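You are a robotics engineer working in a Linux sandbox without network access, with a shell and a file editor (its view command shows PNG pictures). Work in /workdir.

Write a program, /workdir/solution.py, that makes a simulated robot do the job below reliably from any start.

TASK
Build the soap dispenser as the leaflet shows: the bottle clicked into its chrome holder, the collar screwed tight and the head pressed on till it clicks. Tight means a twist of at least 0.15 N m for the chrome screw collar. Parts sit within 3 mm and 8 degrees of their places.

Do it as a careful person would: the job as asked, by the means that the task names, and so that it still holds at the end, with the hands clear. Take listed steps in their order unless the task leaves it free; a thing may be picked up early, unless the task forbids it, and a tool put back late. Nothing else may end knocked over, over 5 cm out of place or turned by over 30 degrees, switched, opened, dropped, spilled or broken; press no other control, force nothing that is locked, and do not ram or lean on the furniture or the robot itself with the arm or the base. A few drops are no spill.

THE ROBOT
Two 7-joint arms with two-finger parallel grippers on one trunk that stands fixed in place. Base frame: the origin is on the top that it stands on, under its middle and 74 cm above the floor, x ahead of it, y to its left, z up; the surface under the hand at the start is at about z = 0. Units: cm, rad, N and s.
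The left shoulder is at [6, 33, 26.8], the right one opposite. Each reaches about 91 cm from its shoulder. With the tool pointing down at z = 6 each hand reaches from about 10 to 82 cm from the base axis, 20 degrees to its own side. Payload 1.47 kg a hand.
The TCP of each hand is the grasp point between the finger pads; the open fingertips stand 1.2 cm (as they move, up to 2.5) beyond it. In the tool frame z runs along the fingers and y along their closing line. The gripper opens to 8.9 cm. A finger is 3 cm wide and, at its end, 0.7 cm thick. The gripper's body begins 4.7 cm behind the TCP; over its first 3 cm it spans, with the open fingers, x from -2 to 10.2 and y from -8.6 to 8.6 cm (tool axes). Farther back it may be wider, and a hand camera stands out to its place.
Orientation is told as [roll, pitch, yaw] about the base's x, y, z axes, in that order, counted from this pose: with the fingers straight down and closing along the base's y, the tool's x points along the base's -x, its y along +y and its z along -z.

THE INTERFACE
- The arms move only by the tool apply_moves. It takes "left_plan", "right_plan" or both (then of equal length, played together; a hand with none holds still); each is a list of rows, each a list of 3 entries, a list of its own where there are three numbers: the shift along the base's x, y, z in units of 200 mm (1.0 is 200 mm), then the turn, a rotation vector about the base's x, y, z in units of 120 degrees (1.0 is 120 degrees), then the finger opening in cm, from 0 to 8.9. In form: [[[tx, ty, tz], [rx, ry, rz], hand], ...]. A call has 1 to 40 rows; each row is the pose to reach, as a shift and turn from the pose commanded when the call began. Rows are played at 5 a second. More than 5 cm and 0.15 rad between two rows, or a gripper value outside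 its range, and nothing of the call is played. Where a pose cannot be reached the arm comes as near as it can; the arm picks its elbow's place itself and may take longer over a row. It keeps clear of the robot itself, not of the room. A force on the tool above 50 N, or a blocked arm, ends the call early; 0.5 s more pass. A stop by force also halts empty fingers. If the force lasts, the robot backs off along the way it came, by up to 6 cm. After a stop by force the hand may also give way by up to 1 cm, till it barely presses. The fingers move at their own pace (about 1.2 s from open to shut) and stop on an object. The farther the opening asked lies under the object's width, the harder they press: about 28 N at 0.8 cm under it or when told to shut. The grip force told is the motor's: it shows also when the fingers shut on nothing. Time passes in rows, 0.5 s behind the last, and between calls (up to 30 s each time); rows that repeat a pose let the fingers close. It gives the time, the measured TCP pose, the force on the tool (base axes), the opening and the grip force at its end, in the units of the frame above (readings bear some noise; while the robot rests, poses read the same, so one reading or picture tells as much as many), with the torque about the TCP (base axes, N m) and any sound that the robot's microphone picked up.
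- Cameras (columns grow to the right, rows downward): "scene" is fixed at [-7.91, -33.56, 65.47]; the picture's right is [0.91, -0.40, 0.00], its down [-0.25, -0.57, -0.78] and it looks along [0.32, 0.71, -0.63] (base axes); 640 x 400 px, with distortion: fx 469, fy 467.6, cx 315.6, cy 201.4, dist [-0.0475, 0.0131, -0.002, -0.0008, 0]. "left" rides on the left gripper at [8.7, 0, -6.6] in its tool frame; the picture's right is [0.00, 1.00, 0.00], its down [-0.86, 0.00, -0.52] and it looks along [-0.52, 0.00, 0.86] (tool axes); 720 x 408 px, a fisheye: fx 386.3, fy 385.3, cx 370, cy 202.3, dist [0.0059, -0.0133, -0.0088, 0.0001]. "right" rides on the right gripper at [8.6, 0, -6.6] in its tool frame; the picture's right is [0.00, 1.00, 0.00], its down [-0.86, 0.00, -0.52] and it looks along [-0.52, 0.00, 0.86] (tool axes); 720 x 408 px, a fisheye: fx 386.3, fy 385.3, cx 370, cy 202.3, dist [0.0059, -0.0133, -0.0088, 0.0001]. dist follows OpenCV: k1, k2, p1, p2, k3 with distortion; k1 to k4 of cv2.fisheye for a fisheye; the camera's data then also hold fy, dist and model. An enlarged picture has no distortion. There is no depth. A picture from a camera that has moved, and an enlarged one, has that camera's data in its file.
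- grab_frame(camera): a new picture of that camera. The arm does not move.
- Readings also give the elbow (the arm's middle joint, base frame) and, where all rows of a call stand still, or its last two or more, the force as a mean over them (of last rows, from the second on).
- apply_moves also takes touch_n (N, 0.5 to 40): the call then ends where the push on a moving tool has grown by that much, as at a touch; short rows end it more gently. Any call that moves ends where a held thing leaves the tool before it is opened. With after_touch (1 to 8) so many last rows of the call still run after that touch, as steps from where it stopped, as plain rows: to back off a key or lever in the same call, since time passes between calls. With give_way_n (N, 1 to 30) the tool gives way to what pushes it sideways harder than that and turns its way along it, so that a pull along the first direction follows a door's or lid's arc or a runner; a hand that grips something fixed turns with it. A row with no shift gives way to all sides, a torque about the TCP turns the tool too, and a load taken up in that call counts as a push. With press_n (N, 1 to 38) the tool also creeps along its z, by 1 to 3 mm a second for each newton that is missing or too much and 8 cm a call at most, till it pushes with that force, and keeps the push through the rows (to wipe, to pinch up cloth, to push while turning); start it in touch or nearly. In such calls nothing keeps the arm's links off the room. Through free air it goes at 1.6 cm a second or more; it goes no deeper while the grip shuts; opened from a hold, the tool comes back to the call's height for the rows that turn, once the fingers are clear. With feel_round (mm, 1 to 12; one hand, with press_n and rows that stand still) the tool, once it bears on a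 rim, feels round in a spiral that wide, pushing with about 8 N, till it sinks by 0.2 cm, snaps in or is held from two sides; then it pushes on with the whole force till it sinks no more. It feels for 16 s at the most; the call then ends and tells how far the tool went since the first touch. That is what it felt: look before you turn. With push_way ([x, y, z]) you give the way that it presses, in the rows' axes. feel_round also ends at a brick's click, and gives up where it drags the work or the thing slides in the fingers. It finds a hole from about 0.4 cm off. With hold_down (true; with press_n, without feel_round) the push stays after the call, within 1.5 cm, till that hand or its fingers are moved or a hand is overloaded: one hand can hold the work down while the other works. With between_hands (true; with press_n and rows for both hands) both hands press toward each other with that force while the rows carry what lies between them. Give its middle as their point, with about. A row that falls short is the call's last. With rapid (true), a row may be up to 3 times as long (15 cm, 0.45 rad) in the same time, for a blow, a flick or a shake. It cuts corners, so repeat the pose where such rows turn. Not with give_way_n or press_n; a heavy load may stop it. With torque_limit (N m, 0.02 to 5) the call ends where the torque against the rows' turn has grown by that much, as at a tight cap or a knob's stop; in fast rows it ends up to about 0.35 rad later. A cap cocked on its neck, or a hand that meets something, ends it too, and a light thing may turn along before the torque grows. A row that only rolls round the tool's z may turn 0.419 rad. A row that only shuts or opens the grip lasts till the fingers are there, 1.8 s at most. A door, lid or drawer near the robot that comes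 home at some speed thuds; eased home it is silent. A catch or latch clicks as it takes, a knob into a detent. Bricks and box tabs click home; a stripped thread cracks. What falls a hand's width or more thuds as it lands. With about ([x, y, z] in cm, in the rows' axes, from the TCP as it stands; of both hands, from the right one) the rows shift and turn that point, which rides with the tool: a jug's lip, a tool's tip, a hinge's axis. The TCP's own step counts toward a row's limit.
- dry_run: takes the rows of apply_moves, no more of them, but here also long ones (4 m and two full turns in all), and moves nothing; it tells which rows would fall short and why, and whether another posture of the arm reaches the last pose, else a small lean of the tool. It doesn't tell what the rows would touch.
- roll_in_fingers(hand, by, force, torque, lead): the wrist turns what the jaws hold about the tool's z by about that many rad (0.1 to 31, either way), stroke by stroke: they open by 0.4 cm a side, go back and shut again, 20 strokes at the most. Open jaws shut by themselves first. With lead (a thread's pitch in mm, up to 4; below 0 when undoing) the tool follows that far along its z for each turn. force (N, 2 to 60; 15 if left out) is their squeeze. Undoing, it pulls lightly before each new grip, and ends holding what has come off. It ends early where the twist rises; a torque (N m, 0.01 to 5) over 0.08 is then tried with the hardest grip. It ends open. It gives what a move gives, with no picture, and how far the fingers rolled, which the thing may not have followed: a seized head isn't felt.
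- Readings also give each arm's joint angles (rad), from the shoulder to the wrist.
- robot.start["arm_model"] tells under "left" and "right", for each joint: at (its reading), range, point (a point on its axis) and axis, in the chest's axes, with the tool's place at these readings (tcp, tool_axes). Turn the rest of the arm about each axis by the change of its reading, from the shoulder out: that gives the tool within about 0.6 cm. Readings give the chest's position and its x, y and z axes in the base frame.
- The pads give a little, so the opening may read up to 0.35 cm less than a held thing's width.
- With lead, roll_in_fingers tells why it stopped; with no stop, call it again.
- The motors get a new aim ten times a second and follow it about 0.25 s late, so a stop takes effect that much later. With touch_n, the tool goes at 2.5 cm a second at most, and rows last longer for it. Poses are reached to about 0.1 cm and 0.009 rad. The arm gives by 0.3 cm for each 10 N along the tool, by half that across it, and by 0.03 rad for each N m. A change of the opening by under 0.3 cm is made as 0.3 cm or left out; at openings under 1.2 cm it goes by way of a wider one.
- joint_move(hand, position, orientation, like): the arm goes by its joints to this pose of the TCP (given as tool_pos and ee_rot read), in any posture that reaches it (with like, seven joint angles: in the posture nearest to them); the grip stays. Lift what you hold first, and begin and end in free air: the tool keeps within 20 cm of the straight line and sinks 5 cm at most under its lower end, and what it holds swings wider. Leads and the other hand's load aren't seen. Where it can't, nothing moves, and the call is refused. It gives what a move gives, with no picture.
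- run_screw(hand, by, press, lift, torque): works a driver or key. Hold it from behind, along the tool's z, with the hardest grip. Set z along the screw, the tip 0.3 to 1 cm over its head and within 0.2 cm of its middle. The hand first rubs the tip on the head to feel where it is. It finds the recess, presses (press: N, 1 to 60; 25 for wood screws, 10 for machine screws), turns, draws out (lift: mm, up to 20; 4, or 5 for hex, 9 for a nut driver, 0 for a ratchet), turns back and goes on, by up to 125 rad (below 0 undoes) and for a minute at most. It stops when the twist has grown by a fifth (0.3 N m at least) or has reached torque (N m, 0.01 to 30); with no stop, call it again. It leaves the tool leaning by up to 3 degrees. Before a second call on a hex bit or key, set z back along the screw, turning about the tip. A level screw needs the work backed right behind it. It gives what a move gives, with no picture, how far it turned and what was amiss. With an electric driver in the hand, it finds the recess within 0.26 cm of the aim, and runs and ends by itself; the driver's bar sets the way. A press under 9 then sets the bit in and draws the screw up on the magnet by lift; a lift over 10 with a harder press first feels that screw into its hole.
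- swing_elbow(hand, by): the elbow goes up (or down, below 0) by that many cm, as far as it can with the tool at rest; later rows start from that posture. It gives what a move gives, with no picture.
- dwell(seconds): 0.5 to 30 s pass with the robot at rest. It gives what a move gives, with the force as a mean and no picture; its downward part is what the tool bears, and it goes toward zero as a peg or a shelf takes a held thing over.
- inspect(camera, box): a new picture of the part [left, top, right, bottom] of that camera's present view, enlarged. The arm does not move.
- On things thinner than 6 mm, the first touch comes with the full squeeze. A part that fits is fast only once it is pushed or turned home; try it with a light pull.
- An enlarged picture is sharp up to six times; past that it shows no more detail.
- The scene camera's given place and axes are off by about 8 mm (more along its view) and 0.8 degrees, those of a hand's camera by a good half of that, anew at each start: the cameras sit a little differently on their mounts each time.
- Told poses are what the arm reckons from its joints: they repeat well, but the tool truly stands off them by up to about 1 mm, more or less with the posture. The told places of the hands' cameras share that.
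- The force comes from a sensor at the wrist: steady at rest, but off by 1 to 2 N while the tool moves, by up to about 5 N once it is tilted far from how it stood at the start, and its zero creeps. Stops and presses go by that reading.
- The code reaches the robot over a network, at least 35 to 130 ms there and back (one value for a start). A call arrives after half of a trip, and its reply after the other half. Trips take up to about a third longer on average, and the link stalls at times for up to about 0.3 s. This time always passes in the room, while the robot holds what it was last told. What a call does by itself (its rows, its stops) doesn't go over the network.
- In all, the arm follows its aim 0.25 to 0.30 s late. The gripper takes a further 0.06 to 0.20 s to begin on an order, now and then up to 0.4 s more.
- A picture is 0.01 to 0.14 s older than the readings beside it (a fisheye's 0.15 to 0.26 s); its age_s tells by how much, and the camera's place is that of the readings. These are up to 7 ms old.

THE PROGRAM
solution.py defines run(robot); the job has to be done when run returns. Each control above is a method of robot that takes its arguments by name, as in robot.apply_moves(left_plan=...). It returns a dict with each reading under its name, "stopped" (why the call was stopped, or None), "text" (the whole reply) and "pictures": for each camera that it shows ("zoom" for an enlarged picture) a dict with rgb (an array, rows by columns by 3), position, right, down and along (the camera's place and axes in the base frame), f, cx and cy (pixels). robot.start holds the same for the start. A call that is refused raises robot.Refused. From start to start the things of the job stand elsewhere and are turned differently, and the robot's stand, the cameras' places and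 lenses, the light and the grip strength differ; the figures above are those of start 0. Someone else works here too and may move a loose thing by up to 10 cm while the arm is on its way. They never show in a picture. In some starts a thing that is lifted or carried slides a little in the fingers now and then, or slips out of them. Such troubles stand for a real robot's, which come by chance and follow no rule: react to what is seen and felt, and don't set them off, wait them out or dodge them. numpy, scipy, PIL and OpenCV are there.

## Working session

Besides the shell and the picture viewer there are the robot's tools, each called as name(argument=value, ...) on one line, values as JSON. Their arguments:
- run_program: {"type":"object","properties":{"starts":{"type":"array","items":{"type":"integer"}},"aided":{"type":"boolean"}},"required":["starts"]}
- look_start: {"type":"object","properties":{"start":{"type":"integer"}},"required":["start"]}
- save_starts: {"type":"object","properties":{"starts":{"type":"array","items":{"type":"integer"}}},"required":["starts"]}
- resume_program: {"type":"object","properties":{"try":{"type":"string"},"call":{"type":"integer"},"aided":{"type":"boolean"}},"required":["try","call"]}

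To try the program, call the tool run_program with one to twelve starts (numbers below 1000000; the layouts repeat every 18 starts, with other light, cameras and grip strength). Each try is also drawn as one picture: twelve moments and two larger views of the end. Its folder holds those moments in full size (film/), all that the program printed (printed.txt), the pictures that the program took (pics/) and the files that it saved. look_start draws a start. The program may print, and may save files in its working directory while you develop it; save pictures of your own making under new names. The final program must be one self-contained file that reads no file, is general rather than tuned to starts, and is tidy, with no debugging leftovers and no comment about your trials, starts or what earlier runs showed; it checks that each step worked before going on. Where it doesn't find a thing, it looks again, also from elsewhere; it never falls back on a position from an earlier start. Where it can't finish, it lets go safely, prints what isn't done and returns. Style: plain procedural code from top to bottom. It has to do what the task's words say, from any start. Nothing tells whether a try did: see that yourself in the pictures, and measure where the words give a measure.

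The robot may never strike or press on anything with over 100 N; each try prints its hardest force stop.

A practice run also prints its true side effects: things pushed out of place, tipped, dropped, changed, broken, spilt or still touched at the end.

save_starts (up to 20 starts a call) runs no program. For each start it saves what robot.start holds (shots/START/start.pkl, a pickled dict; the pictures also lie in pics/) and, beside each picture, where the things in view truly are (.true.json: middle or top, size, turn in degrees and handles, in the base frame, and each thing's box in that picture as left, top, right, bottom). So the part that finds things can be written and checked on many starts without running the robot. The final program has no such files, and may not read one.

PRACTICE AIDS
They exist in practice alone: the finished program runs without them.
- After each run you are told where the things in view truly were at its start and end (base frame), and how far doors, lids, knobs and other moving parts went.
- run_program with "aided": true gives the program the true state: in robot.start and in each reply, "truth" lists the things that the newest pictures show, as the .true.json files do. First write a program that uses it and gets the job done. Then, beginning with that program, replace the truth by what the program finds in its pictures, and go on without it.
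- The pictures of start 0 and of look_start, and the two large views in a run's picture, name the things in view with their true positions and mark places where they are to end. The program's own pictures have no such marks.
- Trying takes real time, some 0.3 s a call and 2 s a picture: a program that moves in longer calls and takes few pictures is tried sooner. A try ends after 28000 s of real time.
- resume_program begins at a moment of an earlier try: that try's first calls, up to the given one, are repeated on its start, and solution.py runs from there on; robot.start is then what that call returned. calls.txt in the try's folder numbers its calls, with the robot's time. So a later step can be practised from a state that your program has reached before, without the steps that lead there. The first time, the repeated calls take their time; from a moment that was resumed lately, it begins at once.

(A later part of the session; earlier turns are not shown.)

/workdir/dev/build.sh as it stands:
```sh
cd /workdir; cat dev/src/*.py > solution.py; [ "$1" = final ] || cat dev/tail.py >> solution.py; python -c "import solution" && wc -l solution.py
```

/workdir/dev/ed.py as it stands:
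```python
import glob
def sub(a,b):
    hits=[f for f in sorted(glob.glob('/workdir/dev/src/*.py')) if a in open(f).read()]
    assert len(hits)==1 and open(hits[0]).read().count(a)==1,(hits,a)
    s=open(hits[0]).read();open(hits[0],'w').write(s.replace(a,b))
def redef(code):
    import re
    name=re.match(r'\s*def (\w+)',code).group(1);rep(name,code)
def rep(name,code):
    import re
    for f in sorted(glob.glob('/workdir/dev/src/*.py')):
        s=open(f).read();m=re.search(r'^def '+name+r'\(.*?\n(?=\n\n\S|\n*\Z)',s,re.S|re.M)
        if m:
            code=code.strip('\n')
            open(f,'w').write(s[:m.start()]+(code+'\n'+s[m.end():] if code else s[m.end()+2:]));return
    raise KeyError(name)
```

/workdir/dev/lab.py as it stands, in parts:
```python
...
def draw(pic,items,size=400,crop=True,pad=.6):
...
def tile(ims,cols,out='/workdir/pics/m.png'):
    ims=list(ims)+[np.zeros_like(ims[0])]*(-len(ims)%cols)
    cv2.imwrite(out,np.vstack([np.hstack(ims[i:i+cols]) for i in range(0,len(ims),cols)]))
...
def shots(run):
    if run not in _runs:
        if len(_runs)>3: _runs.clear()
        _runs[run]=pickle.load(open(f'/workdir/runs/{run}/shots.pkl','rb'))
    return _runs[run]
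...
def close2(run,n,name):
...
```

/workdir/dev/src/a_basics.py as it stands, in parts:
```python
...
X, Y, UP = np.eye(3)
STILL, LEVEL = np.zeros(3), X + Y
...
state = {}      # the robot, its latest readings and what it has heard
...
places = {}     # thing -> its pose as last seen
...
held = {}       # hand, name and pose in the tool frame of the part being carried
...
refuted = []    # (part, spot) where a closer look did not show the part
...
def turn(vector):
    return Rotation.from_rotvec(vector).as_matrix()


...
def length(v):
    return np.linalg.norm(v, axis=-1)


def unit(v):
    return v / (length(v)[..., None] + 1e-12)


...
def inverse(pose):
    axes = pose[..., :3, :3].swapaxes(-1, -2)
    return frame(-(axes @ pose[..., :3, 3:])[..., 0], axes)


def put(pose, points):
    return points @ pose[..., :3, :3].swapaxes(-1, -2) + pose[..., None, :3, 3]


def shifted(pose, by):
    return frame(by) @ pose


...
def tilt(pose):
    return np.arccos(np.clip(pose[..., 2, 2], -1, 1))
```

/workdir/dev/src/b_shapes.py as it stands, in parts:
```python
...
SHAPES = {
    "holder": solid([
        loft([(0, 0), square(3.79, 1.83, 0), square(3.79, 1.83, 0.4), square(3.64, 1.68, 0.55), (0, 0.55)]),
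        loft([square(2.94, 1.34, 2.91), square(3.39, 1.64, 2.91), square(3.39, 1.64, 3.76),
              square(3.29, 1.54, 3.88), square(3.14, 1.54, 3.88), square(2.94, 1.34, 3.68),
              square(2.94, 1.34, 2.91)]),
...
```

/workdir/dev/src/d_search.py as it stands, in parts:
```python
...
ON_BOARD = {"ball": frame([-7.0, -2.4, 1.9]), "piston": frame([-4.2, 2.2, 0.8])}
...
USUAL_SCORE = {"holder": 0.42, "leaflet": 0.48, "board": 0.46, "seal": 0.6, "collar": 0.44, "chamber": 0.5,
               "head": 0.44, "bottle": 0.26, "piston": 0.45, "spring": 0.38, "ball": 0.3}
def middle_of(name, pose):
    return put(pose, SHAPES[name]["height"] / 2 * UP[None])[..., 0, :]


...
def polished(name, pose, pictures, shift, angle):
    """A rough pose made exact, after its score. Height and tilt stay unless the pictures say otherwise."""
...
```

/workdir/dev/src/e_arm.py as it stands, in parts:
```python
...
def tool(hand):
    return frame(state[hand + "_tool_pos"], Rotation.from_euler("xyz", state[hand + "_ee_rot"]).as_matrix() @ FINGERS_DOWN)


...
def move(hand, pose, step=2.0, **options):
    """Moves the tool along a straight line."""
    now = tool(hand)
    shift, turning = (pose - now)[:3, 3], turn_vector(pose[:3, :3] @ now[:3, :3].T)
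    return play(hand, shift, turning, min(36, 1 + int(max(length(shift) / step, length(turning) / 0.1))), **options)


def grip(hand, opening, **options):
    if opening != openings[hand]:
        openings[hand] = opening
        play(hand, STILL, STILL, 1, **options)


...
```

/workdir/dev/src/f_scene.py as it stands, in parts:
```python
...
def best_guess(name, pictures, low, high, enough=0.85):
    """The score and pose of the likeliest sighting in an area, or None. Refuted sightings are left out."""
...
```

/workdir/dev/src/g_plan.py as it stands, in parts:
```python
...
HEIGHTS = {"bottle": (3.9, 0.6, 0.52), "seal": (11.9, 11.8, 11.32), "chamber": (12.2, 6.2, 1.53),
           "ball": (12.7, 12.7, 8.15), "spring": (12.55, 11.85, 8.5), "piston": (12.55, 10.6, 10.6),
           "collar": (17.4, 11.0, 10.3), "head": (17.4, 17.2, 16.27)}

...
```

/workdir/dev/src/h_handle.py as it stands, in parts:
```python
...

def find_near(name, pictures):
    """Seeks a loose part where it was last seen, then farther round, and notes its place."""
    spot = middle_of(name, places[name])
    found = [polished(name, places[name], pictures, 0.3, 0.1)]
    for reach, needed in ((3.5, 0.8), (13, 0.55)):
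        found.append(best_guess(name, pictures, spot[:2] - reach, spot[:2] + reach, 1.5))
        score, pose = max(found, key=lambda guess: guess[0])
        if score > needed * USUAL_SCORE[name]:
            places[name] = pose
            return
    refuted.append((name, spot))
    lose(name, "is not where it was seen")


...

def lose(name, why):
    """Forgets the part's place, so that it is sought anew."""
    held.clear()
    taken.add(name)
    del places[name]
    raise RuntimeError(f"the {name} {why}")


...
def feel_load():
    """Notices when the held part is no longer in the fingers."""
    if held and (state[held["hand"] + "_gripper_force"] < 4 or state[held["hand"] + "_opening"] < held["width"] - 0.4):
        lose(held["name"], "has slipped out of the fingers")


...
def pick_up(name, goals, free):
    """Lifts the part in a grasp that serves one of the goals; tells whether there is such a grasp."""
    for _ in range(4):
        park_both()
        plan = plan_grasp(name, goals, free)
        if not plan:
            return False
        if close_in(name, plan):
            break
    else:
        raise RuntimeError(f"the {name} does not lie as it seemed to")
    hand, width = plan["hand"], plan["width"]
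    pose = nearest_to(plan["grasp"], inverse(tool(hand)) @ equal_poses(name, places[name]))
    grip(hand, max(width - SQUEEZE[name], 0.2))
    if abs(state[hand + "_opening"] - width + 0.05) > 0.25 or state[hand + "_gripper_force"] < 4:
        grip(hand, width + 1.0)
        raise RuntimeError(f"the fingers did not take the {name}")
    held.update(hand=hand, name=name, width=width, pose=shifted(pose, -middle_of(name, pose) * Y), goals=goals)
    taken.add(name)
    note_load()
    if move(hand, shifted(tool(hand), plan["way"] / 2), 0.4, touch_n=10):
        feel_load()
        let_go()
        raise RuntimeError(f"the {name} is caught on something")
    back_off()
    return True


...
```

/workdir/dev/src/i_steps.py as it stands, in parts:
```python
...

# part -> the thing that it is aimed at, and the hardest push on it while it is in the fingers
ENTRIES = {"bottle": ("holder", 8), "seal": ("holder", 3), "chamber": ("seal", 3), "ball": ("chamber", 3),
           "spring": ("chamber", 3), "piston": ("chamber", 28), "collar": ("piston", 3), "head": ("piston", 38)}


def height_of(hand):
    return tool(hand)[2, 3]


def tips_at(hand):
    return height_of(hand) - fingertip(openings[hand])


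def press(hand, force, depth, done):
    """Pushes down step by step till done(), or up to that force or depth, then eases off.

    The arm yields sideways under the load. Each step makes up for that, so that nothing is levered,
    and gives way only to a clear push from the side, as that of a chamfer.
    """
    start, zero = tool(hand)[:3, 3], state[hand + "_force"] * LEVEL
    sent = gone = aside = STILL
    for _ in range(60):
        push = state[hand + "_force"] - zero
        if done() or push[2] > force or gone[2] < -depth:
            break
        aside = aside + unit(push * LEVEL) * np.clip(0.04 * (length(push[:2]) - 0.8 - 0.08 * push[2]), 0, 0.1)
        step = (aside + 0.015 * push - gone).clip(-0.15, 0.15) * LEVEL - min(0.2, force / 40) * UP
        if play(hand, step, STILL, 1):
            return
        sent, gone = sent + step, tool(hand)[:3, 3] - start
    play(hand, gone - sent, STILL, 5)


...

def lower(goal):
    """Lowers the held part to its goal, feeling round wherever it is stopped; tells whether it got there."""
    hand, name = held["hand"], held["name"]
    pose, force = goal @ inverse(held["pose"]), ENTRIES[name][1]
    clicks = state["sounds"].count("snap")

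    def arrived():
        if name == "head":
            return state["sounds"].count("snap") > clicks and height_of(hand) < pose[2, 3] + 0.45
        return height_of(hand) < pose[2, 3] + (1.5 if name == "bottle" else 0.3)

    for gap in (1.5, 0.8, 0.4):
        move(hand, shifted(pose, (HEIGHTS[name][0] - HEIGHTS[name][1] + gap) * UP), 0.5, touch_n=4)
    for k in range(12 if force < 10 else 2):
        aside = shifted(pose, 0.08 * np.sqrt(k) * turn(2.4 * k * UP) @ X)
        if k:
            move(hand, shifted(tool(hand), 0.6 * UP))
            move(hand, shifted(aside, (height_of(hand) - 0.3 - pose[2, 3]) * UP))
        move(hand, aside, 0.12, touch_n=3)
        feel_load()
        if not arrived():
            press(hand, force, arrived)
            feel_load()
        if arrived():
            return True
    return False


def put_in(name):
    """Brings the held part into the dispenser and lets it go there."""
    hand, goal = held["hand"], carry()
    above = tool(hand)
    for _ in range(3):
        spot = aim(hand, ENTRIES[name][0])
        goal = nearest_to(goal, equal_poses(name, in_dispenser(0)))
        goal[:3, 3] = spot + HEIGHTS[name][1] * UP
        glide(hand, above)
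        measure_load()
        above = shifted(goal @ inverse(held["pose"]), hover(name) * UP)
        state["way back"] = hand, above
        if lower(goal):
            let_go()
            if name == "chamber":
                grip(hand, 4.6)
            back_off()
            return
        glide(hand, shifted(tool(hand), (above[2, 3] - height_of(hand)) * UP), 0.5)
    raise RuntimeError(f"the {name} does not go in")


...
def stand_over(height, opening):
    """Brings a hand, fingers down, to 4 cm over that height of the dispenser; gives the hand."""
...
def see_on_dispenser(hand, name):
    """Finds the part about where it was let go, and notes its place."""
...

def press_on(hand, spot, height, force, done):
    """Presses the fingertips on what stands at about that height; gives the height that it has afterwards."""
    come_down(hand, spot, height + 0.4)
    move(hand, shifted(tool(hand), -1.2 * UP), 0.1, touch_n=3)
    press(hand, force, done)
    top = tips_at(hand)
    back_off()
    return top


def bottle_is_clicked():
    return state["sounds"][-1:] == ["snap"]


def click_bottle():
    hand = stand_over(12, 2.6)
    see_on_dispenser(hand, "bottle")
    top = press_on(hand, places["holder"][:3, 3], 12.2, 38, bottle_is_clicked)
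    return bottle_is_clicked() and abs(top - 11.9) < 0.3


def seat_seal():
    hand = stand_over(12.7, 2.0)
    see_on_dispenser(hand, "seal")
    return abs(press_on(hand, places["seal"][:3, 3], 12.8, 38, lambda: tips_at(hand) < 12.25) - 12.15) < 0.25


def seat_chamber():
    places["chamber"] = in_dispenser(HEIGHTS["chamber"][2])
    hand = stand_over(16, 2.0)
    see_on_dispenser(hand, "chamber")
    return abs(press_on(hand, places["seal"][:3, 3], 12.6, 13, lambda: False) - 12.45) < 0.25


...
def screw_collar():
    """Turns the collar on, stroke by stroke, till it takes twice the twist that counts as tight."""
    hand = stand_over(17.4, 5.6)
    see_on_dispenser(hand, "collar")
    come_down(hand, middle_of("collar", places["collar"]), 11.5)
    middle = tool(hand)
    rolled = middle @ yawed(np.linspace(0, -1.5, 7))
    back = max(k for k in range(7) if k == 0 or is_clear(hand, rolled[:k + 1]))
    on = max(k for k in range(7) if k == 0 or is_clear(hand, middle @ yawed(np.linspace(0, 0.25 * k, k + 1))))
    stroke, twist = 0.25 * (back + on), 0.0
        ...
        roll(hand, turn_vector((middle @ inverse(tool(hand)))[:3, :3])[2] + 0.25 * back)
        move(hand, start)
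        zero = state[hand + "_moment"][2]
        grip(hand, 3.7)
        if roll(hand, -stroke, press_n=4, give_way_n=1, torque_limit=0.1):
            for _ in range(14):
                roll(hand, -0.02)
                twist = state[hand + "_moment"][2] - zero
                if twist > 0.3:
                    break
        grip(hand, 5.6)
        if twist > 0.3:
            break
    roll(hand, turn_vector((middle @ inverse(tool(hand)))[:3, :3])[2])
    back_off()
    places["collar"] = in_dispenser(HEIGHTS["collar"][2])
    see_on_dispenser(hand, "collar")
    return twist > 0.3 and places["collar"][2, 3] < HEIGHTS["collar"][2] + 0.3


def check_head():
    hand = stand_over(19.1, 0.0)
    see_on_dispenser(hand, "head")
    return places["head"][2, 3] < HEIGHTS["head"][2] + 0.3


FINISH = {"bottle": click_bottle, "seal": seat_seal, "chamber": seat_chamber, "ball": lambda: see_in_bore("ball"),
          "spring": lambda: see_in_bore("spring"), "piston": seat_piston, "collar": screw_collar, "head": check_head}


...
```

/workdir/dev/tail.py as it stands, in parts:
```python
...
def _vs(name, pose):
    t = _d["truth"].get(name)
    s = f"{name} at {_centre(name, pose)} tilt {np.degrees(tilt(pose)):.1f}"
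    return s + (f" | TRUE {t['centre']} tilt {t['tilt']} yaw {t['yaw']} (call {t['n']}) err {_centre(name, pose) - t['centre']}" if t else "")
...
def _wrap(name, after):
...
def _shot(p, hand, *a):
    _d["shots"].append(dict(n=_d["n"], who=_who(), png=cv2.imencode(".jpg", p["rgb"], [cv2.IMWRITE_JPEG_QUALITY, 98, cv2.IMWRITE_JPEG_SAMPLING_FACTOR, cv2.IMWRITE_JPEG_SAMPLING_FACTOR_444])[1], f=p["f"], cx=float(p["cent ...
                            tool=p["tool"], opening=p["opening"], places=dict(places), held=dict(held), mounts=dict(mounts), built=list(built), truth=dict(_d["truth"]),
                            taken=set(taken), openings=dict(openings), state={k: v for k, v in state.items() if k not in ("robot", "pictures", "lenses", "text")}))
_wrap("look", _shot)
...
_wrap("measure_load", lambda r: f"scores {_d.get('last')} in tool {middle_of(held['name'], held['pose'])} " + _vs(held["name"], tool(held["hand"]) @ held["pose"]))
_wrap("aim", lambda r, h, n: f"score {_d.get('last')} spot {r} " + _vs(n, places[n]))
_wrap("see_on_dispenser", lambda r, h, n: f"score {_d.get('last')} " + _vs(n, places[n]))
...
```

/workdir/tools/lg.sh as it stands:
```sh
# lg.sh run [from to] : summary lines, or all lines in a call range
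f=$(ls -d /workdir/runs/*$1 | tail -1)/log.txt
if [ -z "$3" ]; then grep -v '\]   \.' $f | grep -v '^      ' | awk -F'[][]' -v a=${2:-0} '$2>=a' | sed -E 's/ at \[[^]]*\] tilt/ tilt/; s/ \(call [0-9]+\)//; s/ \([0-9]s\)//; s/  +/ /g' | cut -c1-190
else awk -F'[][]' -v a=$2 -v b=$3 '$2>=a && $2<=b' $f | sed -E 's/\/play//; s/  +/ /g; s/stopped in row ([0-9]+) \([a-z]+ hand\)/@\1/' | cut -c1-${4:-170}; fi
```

```bash
cd /workdir; cat > /tmp/e.py <<'E'
exec(open('/workdir/dev/ed.py').read())
sub('''# part -> the thing that it is aimed at, and the hardest push on it while it is in the fingers
ENTRIES = {"bottle": ("holder", 8), "seal": ("holder", 3), "chamber": ("seal", 3), "ball": ("chamber", 3),
           "spring": ("chamber", 3), "piston": ("chamber", 28), "collar": ("piston", 3), "head": ("piston", 38)}
''','''# part -> the thing that it is aimed at, the hardest push on it in the fingers, and how much too high it may be let go
ENTRIES = {"bottle": ("holder", 8, 1.5), "seal": ("holder", 3, 0.3), "chamber": ("seal", 4, 0.3),
           "ball": ("chamber", 3, 0.3), "spring": ("chamber", 3, 0.3), "piston": ("chamber", 20, 0.3),
           "collar": ("chamber", 4, 0.3), "head": ("piston", 3, 0.0)}
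''')
sub('"head": (17.4, 17.2, 16.27)','"head": (17.4, 16.9, 16.27)')
redef('''def lower(goal):
    """Lowers the held part to its goal, feeling round wherever it is stopped; tells whether it got there.

    The head sinks only a little on the rod before it is pressed, so its rim is set on the rod first, to compare.
    """
    hand, name = held["hand"], held["name"]
    pose, (_, force, leeway) = goal @ inverse(held["pose"]), ENTRIES[name]
    enough = pose[2, 3] + leeway
    offsets = [0.1 * np.sqrt(k) * turn((2.4 * k + state["t"]) * UP) @ X for k in range(8 if force < 10 else 3)]
    if name == "head":
        offsets.insert(0, 0.65 * unit(pose[:3, 1] * LEVEL))
    for gap in (1.5, 0.5):
        move(hand, shifted(pose, offsets[0] + (HEIGHTS[name][0] - HEIGHTS[name][1] + gap) * UP), 0.4, touch_n=4)
    for k, offset in enumerate(offsets):
        if k:
            move(hand, shifted(tool(hand), 0.6 * UP))
            move(hand, shifted(pose, offset + (height_of(hand) - 0.2 - pose[2, 3]) * UP), touch_n=4)
        move(hand, shifted(pose, offset), 0.1, touch_n=2.5)
        if height_of(hand) > enough:
            press(hand, force, height_of(hand) - enough)
        feel_load()
        if name == "head" and k == 0:
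            enough = height_of(hand) - 0.09
        elif height_of(hand) < enough + 0.01:
            return True
    return False
''')
sub('def press(hand, force, depth, done):','def press(hand, force, depth, done=bool):')
sub('''    for _ in range(3):
        spot = aim''','''    for _ in range(4):
        spot = aim''')
sub('''    press(hand, force, done)
    top''','''    press(hand, force, 1.6, done)
    top''')
sub('def press_on(hand, spot, height, force, done):','def press_on(hand, spot, height, force, done=bool):')
rep('bottle_is_clicked','''def clicks():
    """How many of the snap fits hold, by what has been heard."""
    return state["sounds"].count("snap") - state["sounds"].count("pop")
''')
redef('''def click_bottle():
    hand = stand_over(12, 2.6)
    see_on_dispenser(hand, "bottle")
    top = press_on(hand, places["holder"][:3, 3], 12.2, 40, clicks)
    return clicks() > 0 and abs(top - 11.9) < 0.3
''')
sub('12.8, 38, lambda: tips_at','12.8, 40, lambda: tips_at')
sub('12.6, 13, lambda: False)','12.6, 10)')
redef('''def check_head():
    hand = stand_over(20, 0.0)
    see_on_dispenser(hand, "head")
    top = put(places["head"], SHAPES["head"]["height"] * UP[None])[0]
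    if tilt(places["head"]) > 0.2 or length((top - places["holder"][:3, 3])[:2]) > 0.8:
        return False
    top = press_on(hand, top, top[2], 40, lambda: clicks() > 1 and tips_at(hand) < 19.3)
    return clicks() > 1 and abs(top - 19.07) < 0.25
'''.replace('check_head','check_head'))
sub('def check_head','def click_head');sub('"head": check_head','"head": click_head')
sub('''    return twist > 0.3 and places["collar"][2, 3] < HEIGHTS["collar"][2] + 0.3''','''    if not clicks():
        grip(hand, 2.6)
        press_on(hand, places["collar"][:3, 3], 13, 40, clicks)
    return twist > 0.25 and places["collar"][2, 3] < HEIGHTS["collar"][2] + 0.3''')
sub('''                if twist > 0.3:''','''                if twist > 0.25:''');sub('''        if twist > 0.3:''','''        if twist > 0.25:''')
sub('till it takes twice the twist that counts as tight','till it takes well over the twist that counts as tight')
redef('''def find_near(name, pictures):
    """Seeks a loose part where it was last seen, then farther round, and notes its place."""
    spot, usual = middle_of(name, places[name]), max(USUAL_SCORE[name], 0.4)
    found = [polished(name, places[name], pictures, 0.3, 0.1)]
    for reach, needed in ((3.5, 0.8), (13, 0.6)):
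        if name in taken or name not in ON_BOARD:
            found.append(best_guess(name, pictures, spot[:2] - reach, spot[:2] + reach, 1.5))
        score, pose = max(found, key=lambda guess: guess[0])
        if score > needed * usual:
            places[name] = pose
            return
    refute(name, "is not where it was seen")
''')
sub('''def lose(name, why):''','''def refute(name, why):
    refuted.append((name, middle_of(name, places[name])))
    lose(name, why)


def lose(name, why):''')
sub('''        raise RuntimeError(f"the fingers did not take the {name}")''','''        refute(name, "is not between the fingers")''')
sub('''    for _ in range(4):
        try:''','''    for _ in range(6):
        try:''')
s=open('/workdir/dev/tail.py').read()
s=s.replace('''taken=set(taken), openings=dict(openings), state={k: v for''','''taken=set(taken), openings=dict(openings), load=SHAPES.get("load"), refuted=list(refuted), state={k: (list(v) if k == "sounds" else v) for''')
s=s.replace('''_wrap("aim"''','''_wrap("note_load", lambda r: f"in tool {middle_of(held['name'], held['pose'])} " + _vs(held["name"], tool(held["hand"]) @ held["pose"]))
_wrap("aim"''')
open('/workdir/dev/tail.py','w').write(s)
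E
python /tmp/e.py; bash dev/build.sh
```

```text
1768 solution.py
```

run_program(starts=[3,5,7,9,10,15,17,12], aided=true)

```text
start 3: the program ran to its end; ended at 697 s after 527 calls; force stops 0; side effects: none; picture: runs/034_start3/film.png
truly, at the start (base frame, cm): blue neck seal middle [33.0, -8.3, 0.5], turned -1.0 degrees; white pump chamber middle [23.4, -11.7, 0.9], turned 47.0 degrees; steel valve ball middle [18.0, -37.7, 2.5], turned -62.0 degrees; steel pump spring middle [19.7, -2.8, 1.3], turned -49.0 degrees; green pump piston middle [23.4, -38.0, 4.2], turned -62.0 degrees; frosted square bottle middle [35.6, -21.7, 2.9], turned -60.0 degrees; chrome screw collar middle [29.7, 18.6, 1.7], turned 14.0 degrees; chrome pump head middle [28.4, -30.5, 1.4], turned -88.0 degrees; leaflet middle [55.0, -15.1, 13.3], turned -90.0 degrees; pump parts board middle [23.4, -42.8, 4.4], turned -62.0 degrees; wash bag middle [38.4, -71.8, 6.3], turned 6.0 degrees; wash bag middle [38.5, 34.1, 6.3], turned -6.0 degrees
truly, at the end (base frame, cm): blue neck seal middle [20.0, -19.0, 11.9], turned -2.0 degrees; white pump chamber middle [38.8, -42.8, 1.0], turned -10.0 degrees; steel valve ball middle [19.7, -19.5, 1.8], turned -22.0 degrees; steel pump spring middle [19.8, -19.4, 2.5], turned -117.0 degrees; green pump piston middle [20.0, -18.9, 7.0], turned -13.0 degrees; frosted square bottle middle [20.0, -19.0, 6.3], turned -1.0 degrees; chrome screw collar middle [29.7, 18.6, 1.7], turned 14.0 degrees; chrome pump head middle [28.3, -30.4, 1.4], turned -87.0 degrees; wash bag middle [38.5, 34.1, 6.3], turned -6.0 degrees
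Trying again: stopped (right hand): the held thing left the tool; the commanded pose is now the measured one
Trying again: the chamber has slipped out of the fingers
Trying again: the piston is not on the dispenser
Trying again: the piston is not where it was seen
Trying again: the piston is not in sight
Trying again: the piston is not in sight
Not done: piston, collar, head

start 5: the program ran to its end; ended at 93 s after 53 calls; force stops 0; side effects: none; picture: runs/034_start5/film.png
truly, at the start (base frame, cm): blue neck seal middle [37.1, 13.6, 0.5], turned -9.0 degrees; white pump chamber middle [26.4, 3.2, 1.3], turned -42.0 degrees; steel valve ball middle [17.9, -1.1, 2.5], turned -94.0 degrees; steel pump spring middle [26.5, 11.0, 1.3], turned 81.0 degrees; green pump piston middle [22.3, -4.2, 4.2], turned -94.0 degrees; frosted square bottle middle [29.2, 21.5, 2.9], turned 145.0 degrees; chrome screw collar middle [20.7, 32.1, 1.7], turned 86.0 degrees; chrome pump head middle [7.7, -23.0, 1.4], turned 70.0 degrees; leaflet middle [53.3, 13.8, 13.3], turned -85.0 degrees; pump parts board middle [19.8, -8.2, 4.4], turned -94.0 degrees; wash bag middle [38.5, 64.1, 6.3], turned -6.0 degrees
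truly, at the end (base frame, cm): blue neck seal middle [37.1, 13.6, 0.5], turned -9.0 degrees; white pump chamber middle [26.4, 3.2, 1.3], turned -42.0 degrees; steel valve ball middle [17.9, -1.1, 2.5], turned -94.0 degrees; steel pump spring middle [26.5, 11.0, 1.3], turned 81.0 degrees; green pump piston middle [22.3, -4.2, 4.2], turned -94.0 degrees; frosted square bottle middle [29.2, 21.5, 2.9], turned 145.0 degrees; chrome screw collar middle [20.7, 32.1, 1.7], turned 86.0 degrees; chrome pump head middle [7.7, -23.0, 1.4], turned 70.0 degrees; leaflet middle [53.3, 13.8, 13.3], turned -85.0 degrees; pump parts board middle [19.8, -8.2, 4.4], turned -94.0 degrees; wash bag middle [38.5, 64.1, 6.3], turned -6.0 degrees
Trying again: the right arm has no clear way
Trying again: the right arm has no clear way
Trying again: the right arm has no clear way
Trying again: the right arm has no clear way
Trying again: the right arm has no clear way
Trying again: the right arm has no clear way
Not done: bottle, seal, chamber, ball, spring, piston, collar, head

start 7: the program ran to its end; ended at 1136 s after 991 calls; force stops 0; side effects: none; picture: runs/034_start7/film.png
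truly, at the start (base frame, cm): blue neck seal middle [38.4, 14.5, 0.5], turned -30.0 degrees; white pump chamber middle [23.8, 0.7, 1.0], turned 109.0 degrees; steel valve ball middle [10.6, -7.5, 2.5], turned -50.0 degrees; steel pump spring middle [8.0, 4.1, 1.3], turned -145.0 degrees; green pump piston middle [16.0, -6.7, 4.2], turned -50.0 degrees; frosted square bottle middle [31.5, 30.8, 2.9], turned -162.0 degrees; chrome screw collar middle [15.9, 22.0, 1.7], turned 84.0 degrees; chrome pump head middle [28.2, 16.6, 1.4], turned -13.0 degrees; leaflet middle [54.6, 10.8, 13.3], turned -93.0 degrees; pump parts board middle [16.9, -11.4, 4.4], turned -50.0 degrees
truly, at the end (base frame, cm): blue neck seal middle [20.0, 10.9, 11.8], turned -49.0 degrees; white pump chamber middle [20.0, 11.0, 7.0], turned 94.0 degrees; steel valve ball middle [20.0, 11.0, 8.7], turned -64.0 degrees; steel pump spring middle [20.0, 11.1, 9.8], turned 148.0 degrees; green pump piston middle [20.0, 11.0, 14.0], turned -62.0 degrees; frosted square bottle middle [20.0, 11.0, 6.2], turned -4.0 degrees; chrome screw collar middle [20.0, 11.0, 12.0], turned -76.0 degrees; chrome pump head middle [18.3, 11.0, 17.7], turned -90.0 degrees; wash bag middle [38.4, -41.8, 6.3], turned 6.0 degrees
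Trying again: the collar does not go in
The dispenser is built.

start 9: the program ran to its end; ended at 856 s after 868 calls; force stops 0; side effects: none; picture: runs/034_start9/film.png
truly, at the start (base frame, cm): blue neck seal middle [14.2, 56.7, 0.5], turned -112.0 degrees; white pump chamber middle [17.1, 31.0, 1.0], turned 153.0 degrees; steel valve ball middle [20.3, 10.5, 2.5], turned -123.0 degrees; steel pump spring middle [19.5, 3.5, 2.1], turned -19.0 degrees; green pump piston middle [22.6, 5.6, 4.2], turned -123.0 degrees; frosted square bottle middle [30.2, 36.0, 2.9], turned -97.0 degrees; chrome screw collar middle [43.3, 52.3, 1.7], turned -100.0 degrees; chrome pump head middle [12.4, 20.2, 1.4], turned 45.0 degrees; leaflet middle [54.1, 15.4, 13.3], turned -86.0 degrees; wash bag middle [43.4, -26.8, 6.3], turned 6.0 degrees; pump parts board middle [18.5, 3.3, 4.4], turned -123.0 degrees
truly, at the end (base frame, cm): blue neck seal middle [25.0, 26.0, 11.8], turned 169.0 degrees; white pump chamber middle [25.0, 26.0, 7.0], turned -47.0 degrees; steel valve ball middle [25.0, 26.0, 8.7], turned -138.0 degrees; steel pump spring middle [25.0, 26.0, 9.8], turned 17.0 degrees; green pump piston middle [25.0, 26.0, 14.0], turned -97.0 degrees; frosted square bottle middle [25.0, 26.0, 6.2], turned -94.0 degrees; chrome screw collar middle [25.0, 26.0, 12.0], turned -154.0 degrees; chrome pump head middle [23.3, 26.0, 17.8], turned -90.0 degrees
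Trying again: the right arm has no clear way
Trying again: the right arm has no clear way
Trying again: the right arm has no clear way
The dispenser is built.

start 10: the program ran to its end; ended at 920 s after 707 calls; force stops 0; side effects: dp head is still touched; picture: runs/034_start10/film.png
truly, at the start (base frame, cm): blue neck seal middle [27.5, -8.0, 0.5], turned -19.0 degrees; white pump chamber middle [17.5, -37.8, 1.0], turned 165.0 degrees; steel valve ball middle [28.6, -31.3, 2.5], turned -95.0 degrees; steel pump spring middle [16.4, -18.7, 1.3], turned -139.0 degrees; green pump piston middle [32.9, -34.5, 4.2], turned -95.0 degrees; frosted square bottle middle [38.2, 12.0, 2.9], turned 57.0 degrees; chrome screw collar middle [24.4, 12.5, 1.7], turned -99.0 degrees; chrome pump head middle [42.1, -49.2, 1.4], turned 94.0 degrees; wash bag middle [48.4, -71.8, 6.3], turned 6.0 degrees; pump parts board middle [30.3, -38.5, 4.4], turned -95.0 degrees; leaflet middle [62.4, -32.0, 13.3], turned -99.0 degrees; wash bag middle [48.5, 34.1, 6.3], turned -6.0 degrees
truly, at the end (base frame, cm): blue neck seal middle [30.0, -19.1, 11.8], turned -37.0 degrees; white pump chamber middle [30.0, -19.1, 7.0], turned -164.0 degrees; steel valve ball middle [30.0, -19.1, 8.7], turned -54.0 degrees; steel pump spring middle [30.0, -19.0, 9.8], turned -121.0 degrees; green pump piston middle [30.0, -19.1, 14.2], turned -42.0 degrees; frosted square bottle middle [30.0, -19.0, 6.2], turned -4.0 degrees; chrome screw collar middle [30.0, -19.0, 12.0], turned -139.0 degrees; chrome pump head middle [35.9, -27.3, 27.0], turned -35.0 degrees; pump parts board middle [30.3, -38.5, 4.4], turned -95.0 degrees; leaflet middle [62.4, -32.0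, 13.3], turned -99.0 degrees
Trying again: the left arm has no clear way
Trying again: the head is not on the dispenser
Trying again: the head is not on the dispenser
Trying again: the left arm has no clear way
Trying again: the head cannot be brought to its place as it is held
Trying again: the head cannot be brought to its place as it is held
Not done: head

start 15: the program ran to its end; ended at 567 s after 517 calls; force stops 0; side effects: none; picture: runs/034_start15/film.png
truly, at the start (base frame, cm): blue neck seal middle [30.5, -6.0, 0.5], turned -176.0 degrees; white pump chamber middle [49.7, -42.4, 1.0], turned -34.0 degrees; steel valve ball middle [27.6, -33.7, 2.5], turned -84.0 degrees; steel pump spring middle [15.8, -31.1, 1.3], turned -63.0 degrees; green pump piston middle [32.5, -35.9, 4.2], turned -84.0 degrees; frosted square bottle middle [14.6, -10.1, 2.9], turned -178.0 degrees; chrome screw collar middle [48.5, -11.2, 1.7], turned -8.0 degrees; chrome pump head middle [44.8, -25.7, 1.4], turned -121.0 degrees; leaflet middle [64.0, -8.2, 13.3], turned -86.0 degrees; wash bag middle [48.4, -71.8, 6.3], turned 6.0 degrees; pump parts board middle [30.8, -40.3, 4.4], turned -84.0 degrees
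truly, at the end (base frame, cm): blue neck seal middle [30.5, -6.0, 0.5], turned -176.0 degrees; white pump chamber middle [49.7, -42.4, 1.0], turned -34.0 degrees; steel valve ball middle [27.6, -33.7, 2.5], turned -84.0 degrees; steel pump spring middle [15.8, -31.1, 1.3], turned -63.0 degrees; green pump piston middle [32.5, -35.9, 4.2], turned -84.0 degrees; frosted square bottle middle [20.0, -56.2, 2.9], turned 180.0 degrees; chrome screw collar middle [48.5, -11.2, 1.7], turned -8.0 degrees; chrome pump head middle [44.8, -25.7, 1.4], turned -121.0 degrees; pump parts board middle [30.8, -40.3, 4.4], turned -84.0 degrees
Trying again: the bottle is not where it was seen
Trying again: the bottle does not go in
Trying again: the right arm has no clear way
Trying again: the right arm has no clear way
Trying again: the right arm has no clear way
Trying again: the right arm has no clear way
Not done: bottle, seal, chamber, ball, spring, piston, collar, head

start 17: the program ran to its end; ended at 891 s after 659 calls; force stops 0; side effects: none; picture: runs/034_start17/film.png
truly, at the start (base frame, cm): blue neck seal middle [44.2, 13.5, 0.5], turned 166.0 degrees; white pump chamber middle [17.3, -7.3, 1.0], turned 5.0 degrees; steel valve ball middle [39.0, 2.4, 2.5], turned -90.0 degrees; steel pump spring middle [17.8, 8.2, 1.3], turned -69.0 degrees; green pump piston middle [43.6, -0.4, 4.2], turned -90.0 degrees; frosted square bottle middle [21.6, 21.9, 2.9], turned 53.0 degrees; chrome screw collar middle [20.4, 32.8, 1.7], turned 158.0 degrees; chrome pump head middle [38.3, 20.2, 1.4], turned -113.0 degrees; pump parts board middle [41.3, -4.6, 4.4], turned -90.0 degrees; leaflet middle [62.1, 13.2, 13.3], turned -85.0 degrees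; wash bag middle [48.5, 64.1, 6.3], turned -6.0 degrees
truly, at the end (base frame, cm): blue neck seal middle [30.0, 11.0, 11.8], turned 144.0 degrees; steel valve ball middle [30.0, 11.0, 8.7], turned -148.0 degrees; steel pump spring middle [30.0, 11.0, 9.8], turned -108.0 degrees; green pump piston middle [30.0, 11.0, 14.2], turned -91.0 degrees; frosted square bottle middle [30.0, 11.0, 6.2], turned -4.0 degrees; chrome screw collar middle [30.0, 11.0, 12.0], turned 152.0 degrees; chrome pump head middle [11.2, 26.7, 2.8], turned -51.0 degrees; wash bag middle [48.4, -41.8, 6.3], turned 6.0 degrees
Trying again: the hand met something on its way to the collar
Trying again: the head is not on the dispenser
Trying again: the head is not on the dispenser
Trying again: no hand can get at the head
Trying again: no hand can get at the head
Trying again: no hand can get at the head
Not done: head

start 12: the program ran to its end; ended at 987 s after 758 calls; force stops 0; side effects: none; picture: runs/034_start12/film.png
truly, at the start (base frame, cm): blue neck seal middle [9.8, 18.1, 0.5], turned -52.0 degrees; white pump chamber middle [31.2, -23.3, 1.0], turned -23.0 degrees; steel valve ball middle [16.2, -25.0, 2.5], turned -92.0 degrees; steel pump spring middle [19.8, -8.8, 1.8], turned 120.0 degrees; green pump piston middle [20.8, -27.9, 4.2], turned -92.0 degrees; frosted square bottle middle [14.8, 6.4, 2.9], turned 70.0 degrees; chrome screw collar middle [28.1, 12.8, 1.7], turned 114.0 degrees; chrome pump head middle [10.6, -8.5, 1.4], turned 130.0 degrees; leaflet middle [53.9, -19.0, 13.3], turned -84.0 degrees; pump parts board middle [18.4, -32.1, 4.4], turned -92.0 degrees; wash bag middle [38.4, -61.8, 6.3], turned 6.0 degrees
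truly, at the end (base frame, cm): white pump chamber middle [20.0, -9.0, 7.0], turned -69.0 degrees; steel pump spring middle [20.1, -9.0, 9.8], turned 98.0 degrees; green pump piston middle [20.0, -9.0, 14.0], turned -83.0 degrees; frosted square bottle middle [20.0, -9.0, 6.2], turned -4.0 degrees; chrome screw collar middle [20.0, -9.0, 12.0], turned 107.0 degrees; chrome pump head middle [-0.5, -16.0, 1.4], turned -17.0 degrees; wash bag middle [38.5, 44.1, 6.3], turned -6.0 degrees; wash bag middle [38.4, -61.8, 6.3], turned 6.0 degrees
Trying again: the head is not on the dispenser
Trying again: the head is not where it was seen
Trying again: no hand can get at the head
Trying again: no hand can get at the head
Trying again: no hand can get at the head
Trying again: no hand can get at the head
Not done: head
```

```bash
cd /workdir; for s in 10 17 12 7 9; do echo == $s; bash tools/lg.sh 034_start$s | sed -n '/collar DONE/,$p' | grep -v -e close_in -e survey -e find_near | cut -c1-175 | head -${N:-17}; done
```

```text
== 10
[515] build_in ===== collar DONE t=664.0 real=945 sounds ['snap', 'pop', 'snap']
[525] plan_grasp head goalz 16.7 right pitch 0 width 3.12 merit 2.24 at [ 40.37 -49.21 3.99] way [0. 0. 8.]
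[538] note_load in tool [0.07 0. 2.63] head tilt 0.0 | TRUE [42.1, -49.2, 1.4] tilt 0 yaw 95.0 err [0.02 0.1 0. ]
[541] measure_load scores [0.53 0.53] in tool [0.07 0. 2.63] head tilt 0.9 | TRUE [42.2, -49.2, 9.3] tilt 1 yaw 95.0 err [-0.03 0.02 0.03]
[547] aim score [0.31] spot [ 30.24 -19.16 0. ] piston tilt 2.6 | TRUE [30.0, -19.1, 14.2] tilt 0 yaw -41.0 err [ 0.38 -0.12 -0.3 ]
[549] measure_load scores [0.41 0.43] in tool [0.08 0.01 2.62] head tilt 0.3 | TRUE [28.2, -19.0, 22.6] tilt 0 yaw -90.0 err [ 0.11 -0.03 -0.03]
[559] lower head True bottom [ 30.28 -19.11 17.47]
[568] PRINT Trying again: the head is not on the dispenser
[595] plan_grasp head goalz 16.7 right pitch 80 width 3.12 merit 0.72 at [12.3 6.79 3.46] way [0. 0. 8.]
[609] note_load in tool [-2.23 0.01 2.13] head tilt 75.0 | TRUE [14.7, 6.6, 0.9] tilt 74 yaw -176.0 err [-0. 0.05 0.32]
[612] measure_load scores [0.56 0.58] in tool [-2.24 0. 2.14] head tilt 74.5 | TRUE [14.7, 6.7, 8.9] tilt 74 yaw -177.0 err [-0. 0.02 0.34]
[614] REFUSED joint_move it found no way there; nothing moved
[616] REFUSED joint_move it found no way there; nothing moved
[617] REFUSED joint_move it found no way there; nothing moved
[618] REFUSED joint_move it found no way there; nothing moved
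[619] REFUSED joint_move it found no way there; nothing moved
[620] REFUSED joint_move it found no way there; nothing moved
== 17
[487] build_in ===== collar DONE t=617.9 real=920 sounds ['snap', 'pop', 'snap']
[497] plan_grasp head goalz 16.8 left pitch 0 width 3.12 merit 2.28 at [39.71 19.67 3.99] way [0. 0. 8.] (11s)
[510] note_load in tool [0.02 0. 2.6 ] head tilt 0.0 | TRUE [38.3, 20.2, 1.4] tilt 0 yaw -113.0 err [0.03 0. 0. ]
[513] measure_load scores [0.58 0.59] in tool [0.02 0. 2.6 ] head tilt 0.4 | TRUE [38.3, 20.2, 9.4] tilt 0 yaw -113.0 err [ 0.01 -0.01 0. ]
[519] aim score [0.18] spot [29.75 11.03 0. ] piston tilt 0.7 | TRUE [30.0, 11.0, 14.2] tilt 1 yaw -91.0 err [-0.21 0.03 -0.24]
[521] measure_load scores [0.53 0.54] in tool [0.02 0. 2.6 ] head tilt 0.1 | TRUE [28.3, 10.8, 22.8] tilt 0 yaw -90.0 err [ 0.02 0.04 -0.03]
[531] lower head True bottom [29.78 11.01 17.45]
[540] PRINT Trying again: the head is not on the dispenser
[566] plan_grasp head goalz 16.8 right pitch 40 width 3.12 merit 1.46 at [17.33 -0.72 3.81] way [0. 0. 8.]
[580] note_load in tool [ 0.37 -0. 3.04] head tilt 75.0 | TRUE [15.6, -2.8, 0.9] tilt 74 yaw -110.0 err [-0.02 0.08 0.34]
[583] measure_load scores [0.51 0.52] in tool [ 0.37 -0. 3.04] head tilt 75.1 | TRUE [15.6, -2.8, 8.8] tilt 74 yaw -109.0 err [-0.05 0.12 0.4 ]
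[590] aim score [0.12] spot [29.99 11.14 0. ] piston tilt 2.7 | TRUE [30.0, 11.0, 14.2] tilt 0 yaw -91.0 err [ 0.06 -0.01 -0.29]
[592] measure_load scores [0.49 0.49] in tool [ 0.37 -0. 3.04] head tilt 0.1 | TRUE [28.4, 11.2, 22.5] tilt 2 yaw -100.0 err [ 0.02 -0.27 0.18]
[602] lower head True bottom [29.99 11.14 17.6 ]
[612] PRINT Trying again: the head is not on the dispenser
[629] plan_grasp head goalz 16.8 NONE
[638] plan_grasp head goalz 16.8 NONE
== 12
[598] build_in ===== collar DONE t=686.3 real=1004 sounds ['snap', 'pop', 'snap']
[608] plan_grasp head goalz 16.8 left pitch 0 width 3.12 merit 2.10 at [ 9.06 -9.92 3.99] way [0. 0. 8.] (19s)
[623] note_load in tool [-0.32 -0. 2.65] head tilt 0.2 | TRUE [10.5, -8.5, 1.4] tilt 0 yaw 130.0 err [-0.07 0.12 -0.01]
[626] measure_load scores [0.46 0.45] in tool [-0.32 -0. 2.65] head tilt 0.2 | TRUE [10.6, -8.5, 9.3] tilt 0 yaw 130.0 err [-0.1 0.11 -0.03]
[632] aim score [0.19] spot [19.88 -8.95 0. ] piston tilt 1.3 | TRUE [20.0, -9.0, 14.0] tilt 0 yaw -83.0 err [-0.04 0.06 -0.09]
[634] measure_load scores [0.51 0.51] in tool [-0.32 -0. 2.65] head tilt 0.1 | TRUE [18.5, -9.1, 22.8] tilt 0 yaw -93.0 err [-0.04 0.01 -0.04]
[644] lower head True bottom [19.88 -8.98 17.29]
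[653] PRINT Trying again: the head is not on the dispenser
[670] plan_grasp head goalz 16.8 NONE (173s)
[675] PRINT Trying again: the head is not where it was seen
[699] plan_grasp head goalz 16.8 right pitch 20 width 3.12 merit 1.96 at [ 0.38 -17.39 3.95] way [0. 0. 8.] (10s)
[707] plan_grasp head goalz 16.8 NONE
[707] plan_grasp head goalz 0.1 NONE
[707] PRINT Trying again: no hand can get at the head
[707] plan_grasp head goalz 16.8 NONE
[709] REFUSED joint_move it found no way there; nothing moved
[710] REFUSED joint_move it found no way there; nothing moved
== 7
[918] build_in ===== collar DONE t=1043.5 real=2023 sounds ['snap', 'pop', 'snap'] (13s)
[928] plan_grasp head goalz 17.0 right pitch 0 width 3.12 merit 2.21 at [28.37 18.27 3.89] way [0. 0. 8.] (15s)
[942] note_load in tool [0.1 0. 2.5] head tilt 0.0 | TRUE [28.2, 16.6, 1.4] tilt 0 yaw -13.0 err [0.02 0.05 0.03]
[945] measure_load scores [0.47 0.47] in tool [0.1 0. 2.5] head tilt 0.4 | TRUE [28.1, 16.6, 9.4] tilt 0 yaw -13.0 err [0.07 0.08 0.01]
[952] aim score [0.22] spot [20. 10.75 0. ] piston tilt 2.5 | TRUE [20.0, 10.9, 14.0] tilt 3 yaw -62.0 err [-0.02 0. -0.06]
[954] measure_load scores [0.5 0.51] in tool [0.1 0. 2.5] head tilt 0.3 | TRUE [18.3, 11.1, 22.8] tilt 0 yaw -90.0 err [ 0.05 -0.02 0.03]
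[964] lower head True bottom [20.04 10.75 17.26]
[973] see_on_dispenser score [0.48] head tilt 1.0 | TRUE [18.3, 10.8, 18.6] tilt 0 yaw -91.0 err [-0. -0.04 -0.05]
[990] press_on top 19.13 sounds ['snap', 'pop', 'snap', 'snap']
[990] build_in ===== head DONE t=1132.5 real=2196 sounds ['snap', 'pop', 'snap', 'snap'] (20s)
[991] PRINT The dispenser is built.
[991] END cpu 148 real 2199
== 9
[480] build_in ===== collar DONE t=606.1 real=917 sounds ['snap', 'pop', 'snap', 'pop', 'snap', 'pop', 'snap', 'pop', 'snap']
[548] plan_grasp head goalz 16.7 right pitch -30 width 3.12 merit 1.73 at [11.78 21.12 3.8 ] way [0. 0. 8.] (21s)
[551] REFUSED joint_move it found no way there; nothing moved
[552] REFUSED joint_move it found no way there; nothing moved
[554] REFUSED joint_move it found no way there; nothing moved
[555] REFUSED joint_move it found no way there; nothing moved
[557] REFUSED joint_move it found no way there; nothing moved
[558] REFUSED joint_move it found no way there; nothing moved
[559] REFUSED joint_move it found no way there; nothing moved
[561] REFUSED joint_move it found no way there; nothing moved
[563] REFUSED joint_move it found no way there; nothing moved
[565] REFUSED joint_move it found no way there; nothing moved
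[565] PRINT Trying again: the right arm has no clear way
[633] plan_grasp head goalz 16.7 right pitch -30 width 3.12 merit 1.73 at [11.78 21.12 3.8 ] way [0. 0. 8.] (20s)
[635] REFUSED joint_move it found no way there; nothing moved
[636] REFUSED joint_move it found no way there; nothing moved
[638] REFUSED joint_move it found no way there; nothing moved
```

```bash
cd /workdir; bash tools/lg.sh 034_start10 550 562 130 | grep '\. '; bash tools/lg.sh 034_start17 522 534 130| grep '\. '; bash tools/lg.sh 034_start12 635 647 130| grep '\. '; cat > /tmp/v.py <<'E'
exec(open('/workdir/dev/lab.py').read())
ims=[]
for run,n in (('034_start10',547),('034_start17',519),('034_start12',632),('034_start7',952)):
    T=[s for s in shots(run) if s['n']>n][0]['places']['piston']
    s,P=close2(run,n,'piston')
    for p in P: ims.append(draw(p,[(SHAPES['piston'],T)],400,pad=1.0))
tile(ims,4)
E
python /tmp/v.py
```

```text
[550] . lower/move r [30.69, -18.66, 23.0] F [-0.4, -0.1, 0.2] Mz 0.01 o 3.04 27.2 {'touch_n': 4} 
[551] . lower/move r [30.65, -18.71, 21.91] F [-0.4, 0.2, 0.3] Mz 0.02 o 3.04 27.3 {'touch_n': 4} 
[552] . lower/move r [30.69, -18.66, 21.61] F [-0.9, -0.1, 0.5] Mz 0.01 o 3.04 27.3 {'touch_n': 2.5} @6: TOUCH as 
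[553] . lower/press r [30.72, -18.64, 21.61] F [-0.7, 0.0, 2.7] Mz 0.01 o 3.04 27.1 
[554] . lower/press r [30.72, -18.64, 21.61] F [-0.7, 0.0, 2.9] Mz 0.01 o 3.04 27.0 
[555] . lower/press r [30.65, -18.65, 21.6] F [0.0, -0.2, 4.1] Mz 0.0 o 3.04 27.7 
[556] . lower/press r [30.65, -18.65, 21.6] F [-0.3, 0.1, 0.9] Mz 0.01 o 3.04 27.2 
[557] . lower/move r [30.59, -18.7, 22.18] F [-0.5, 0.0, 0.1] Mz 0.01 o 3.04 27.4 
[558] . lower/move r [30.36, -19.2, 21.92] F [-0.1, 0.0, 0.3] Mz 0.01 o 3.04 27.2 {'touch_n': 4} 
[559] . lower/move r [30.37, -19.18, 21.49] F [0.0, -0.1, 0.8] Mz 0.01 o 3.04 26.9 {'touch_n': 2.5} @8: TOUCH as 
[560] . let_go/grip r [30.36, -19.18, 21.48] F [-0.4, 0.1, 0.2] Mz 0.01 o 3.64 0.0 HEARD thud
[561] . let_go/grip r [30.36, -19.18, 21.48] F [-0.5, 0.1, 0.4] Mz 0.01 o 4.12 0.1 
[562] . glide/move r [30.3, -19.23, 25.49] F [-0.5, 0.0, 0.4] Mz 0.0 o 4.12 0.0 
[522] . lower/move l [30.1, 10.51, 22.89] F [-1.0, 0.3, -0.3] Mz 0.02 o 3.04 27.7 {'touch_n': 4} 
[523] . lower/move l [30.06, 10.43, 21.85] F [-1.0, 0.2, -0.2] Mz 0.02 o 3.04 27.0 {'touch_n': 4} 
[524] . lower/move l [30.07, 10.41, 21.58] F [-1.2, 0.3, 0.2] Mz 0.02 o 3.04 26.6 {'touch_n': 2.5} @7: TOUCH as w 
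[525] . lower/press l [30.09, 10.39, 21.58] F [-1.1, 0.4, 2.2] Mz 0.01 o 3.04 27.6 
[526] . lower/press l [30.05, 10.44, 21.58] F [-0.5, -0.7, 2.4] Mz 0.01 o 3.04 26.9 
[527] . lower/press l [30.07, 10.42, 21.58] F [-1.4, 0.6, 4.5] Mz 0.01 o 3.04 27.6 
[528] . lower/press l [30.06, 10.44, 21.58] F [-1.1, 0.3, 0.6] Mz 0.01 o 3.04 27.0 
[529] . lower/move l [30.06, 10.45, 22.15] F [-0.9, 0.3, -0.4] Mz 0.01 o 3.04 27.5 
[530] . lower/move l [29.68, 11.02, 21.99] F [-0.9, 0.3, -0.4] Mz 0.01 o 3.04 26.9 {'touch_n': 4} 
[531] . lower/move l [29.77, 10.98, 21.45] F [-0.6, -0.1, 0.1] Mz 0.0 o 3.04 27.3 {'touch_n': 2.5} @8: TOUCH as w 
[532] . let_go/grip l [29.77, 10.99, 21.44] F [-1.1, 0.0, -0.1] Mz 0.01 o 3.63 0.2 
[533] . let_go/grip l [29.77, 10.99, 21.44] F [-1.0, 0.1, -0.1] Mz 0.01 o 4.13 0.0 
[534] . glide/move l [29.72, 11.06, 25.46] F [-0.8, 0.3, -0.3] Mz 0.01 o 4.13 0.0 
[635] . lower/move l [20.32, -9.49, 22.96] F [-0.6, 0.0, -0.4] Mz 0.01 o 3.08 22.0 {'touch_n': 4} 
[636] . lower/move l [20.34, -9.47, 21.91] F [-0.3, 0.1, 0.3] Mz 0.0 o 3.08 22.4 {'touch_n': 4} 
[637] . lower/move l [20.34, -9.49, 21.46] F [-0.5, -0.1, 0.2] Mz 0.01 o 3.08 21.6 {'touch_n': 2.5} @7: TOUCH as w 
[638] . lower/press l [20.34, -9.49, 21.46] F [-0.7, 0.6, 2.1] Mz 0.0 o 3.08 22.2 
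[639] . lower/press l [20.34, -9.49, 21.46] F [-0.7, 0.7, 2.4] Mz 0.0 o 3.08 22.0 
[640] . lower/press l [20.34, -9.51, 21.45] F [-0.9, 1.1, 4.0] Mz 0.0 o 3.08 21.4 
[641] . lower/press l [20.34, -9.52, 21.45] F [-0.8, 0.0, 0.6] Mz 0.0 o 3.08 22.2 
[642] . lower/move l [20.38, -9.52, 22.0] F [-0.5, 0.2, -0.2] Mz 0.0 o 3.08 21.7 
[643] . lower/move l [20.16, -8.88, 21.86] F [-0.6, 0.2, -0.5] Mz 0.0 o 3.08 21.7 {'touch_n': 4} 
[644] . lower/move l [20.19, -8.91, 21.34] F [-0.6, -0.1, -0.3] Mz 0.0 o 3.08 21.8 {'touch_n': 2.5} @9: TOUCH as w 
[645] . let_go/grip l [20.19, -8.91, 21.33] F [-0.7, 0.3, -0.7] Mz 0.0 o 3.63 0.1 HEARD thud
[646] . let_go/grip l [20.19, -8.91, 21.33] F [-0.7, 0.3, -0.7] Mz 0.0 o 4.16 0.1 
[647] . glide/move l [20.25, -8.86, 25.45] F [-0.7, 0.3, -0.3] Mz 0.01 o 4.16 0.0 
```

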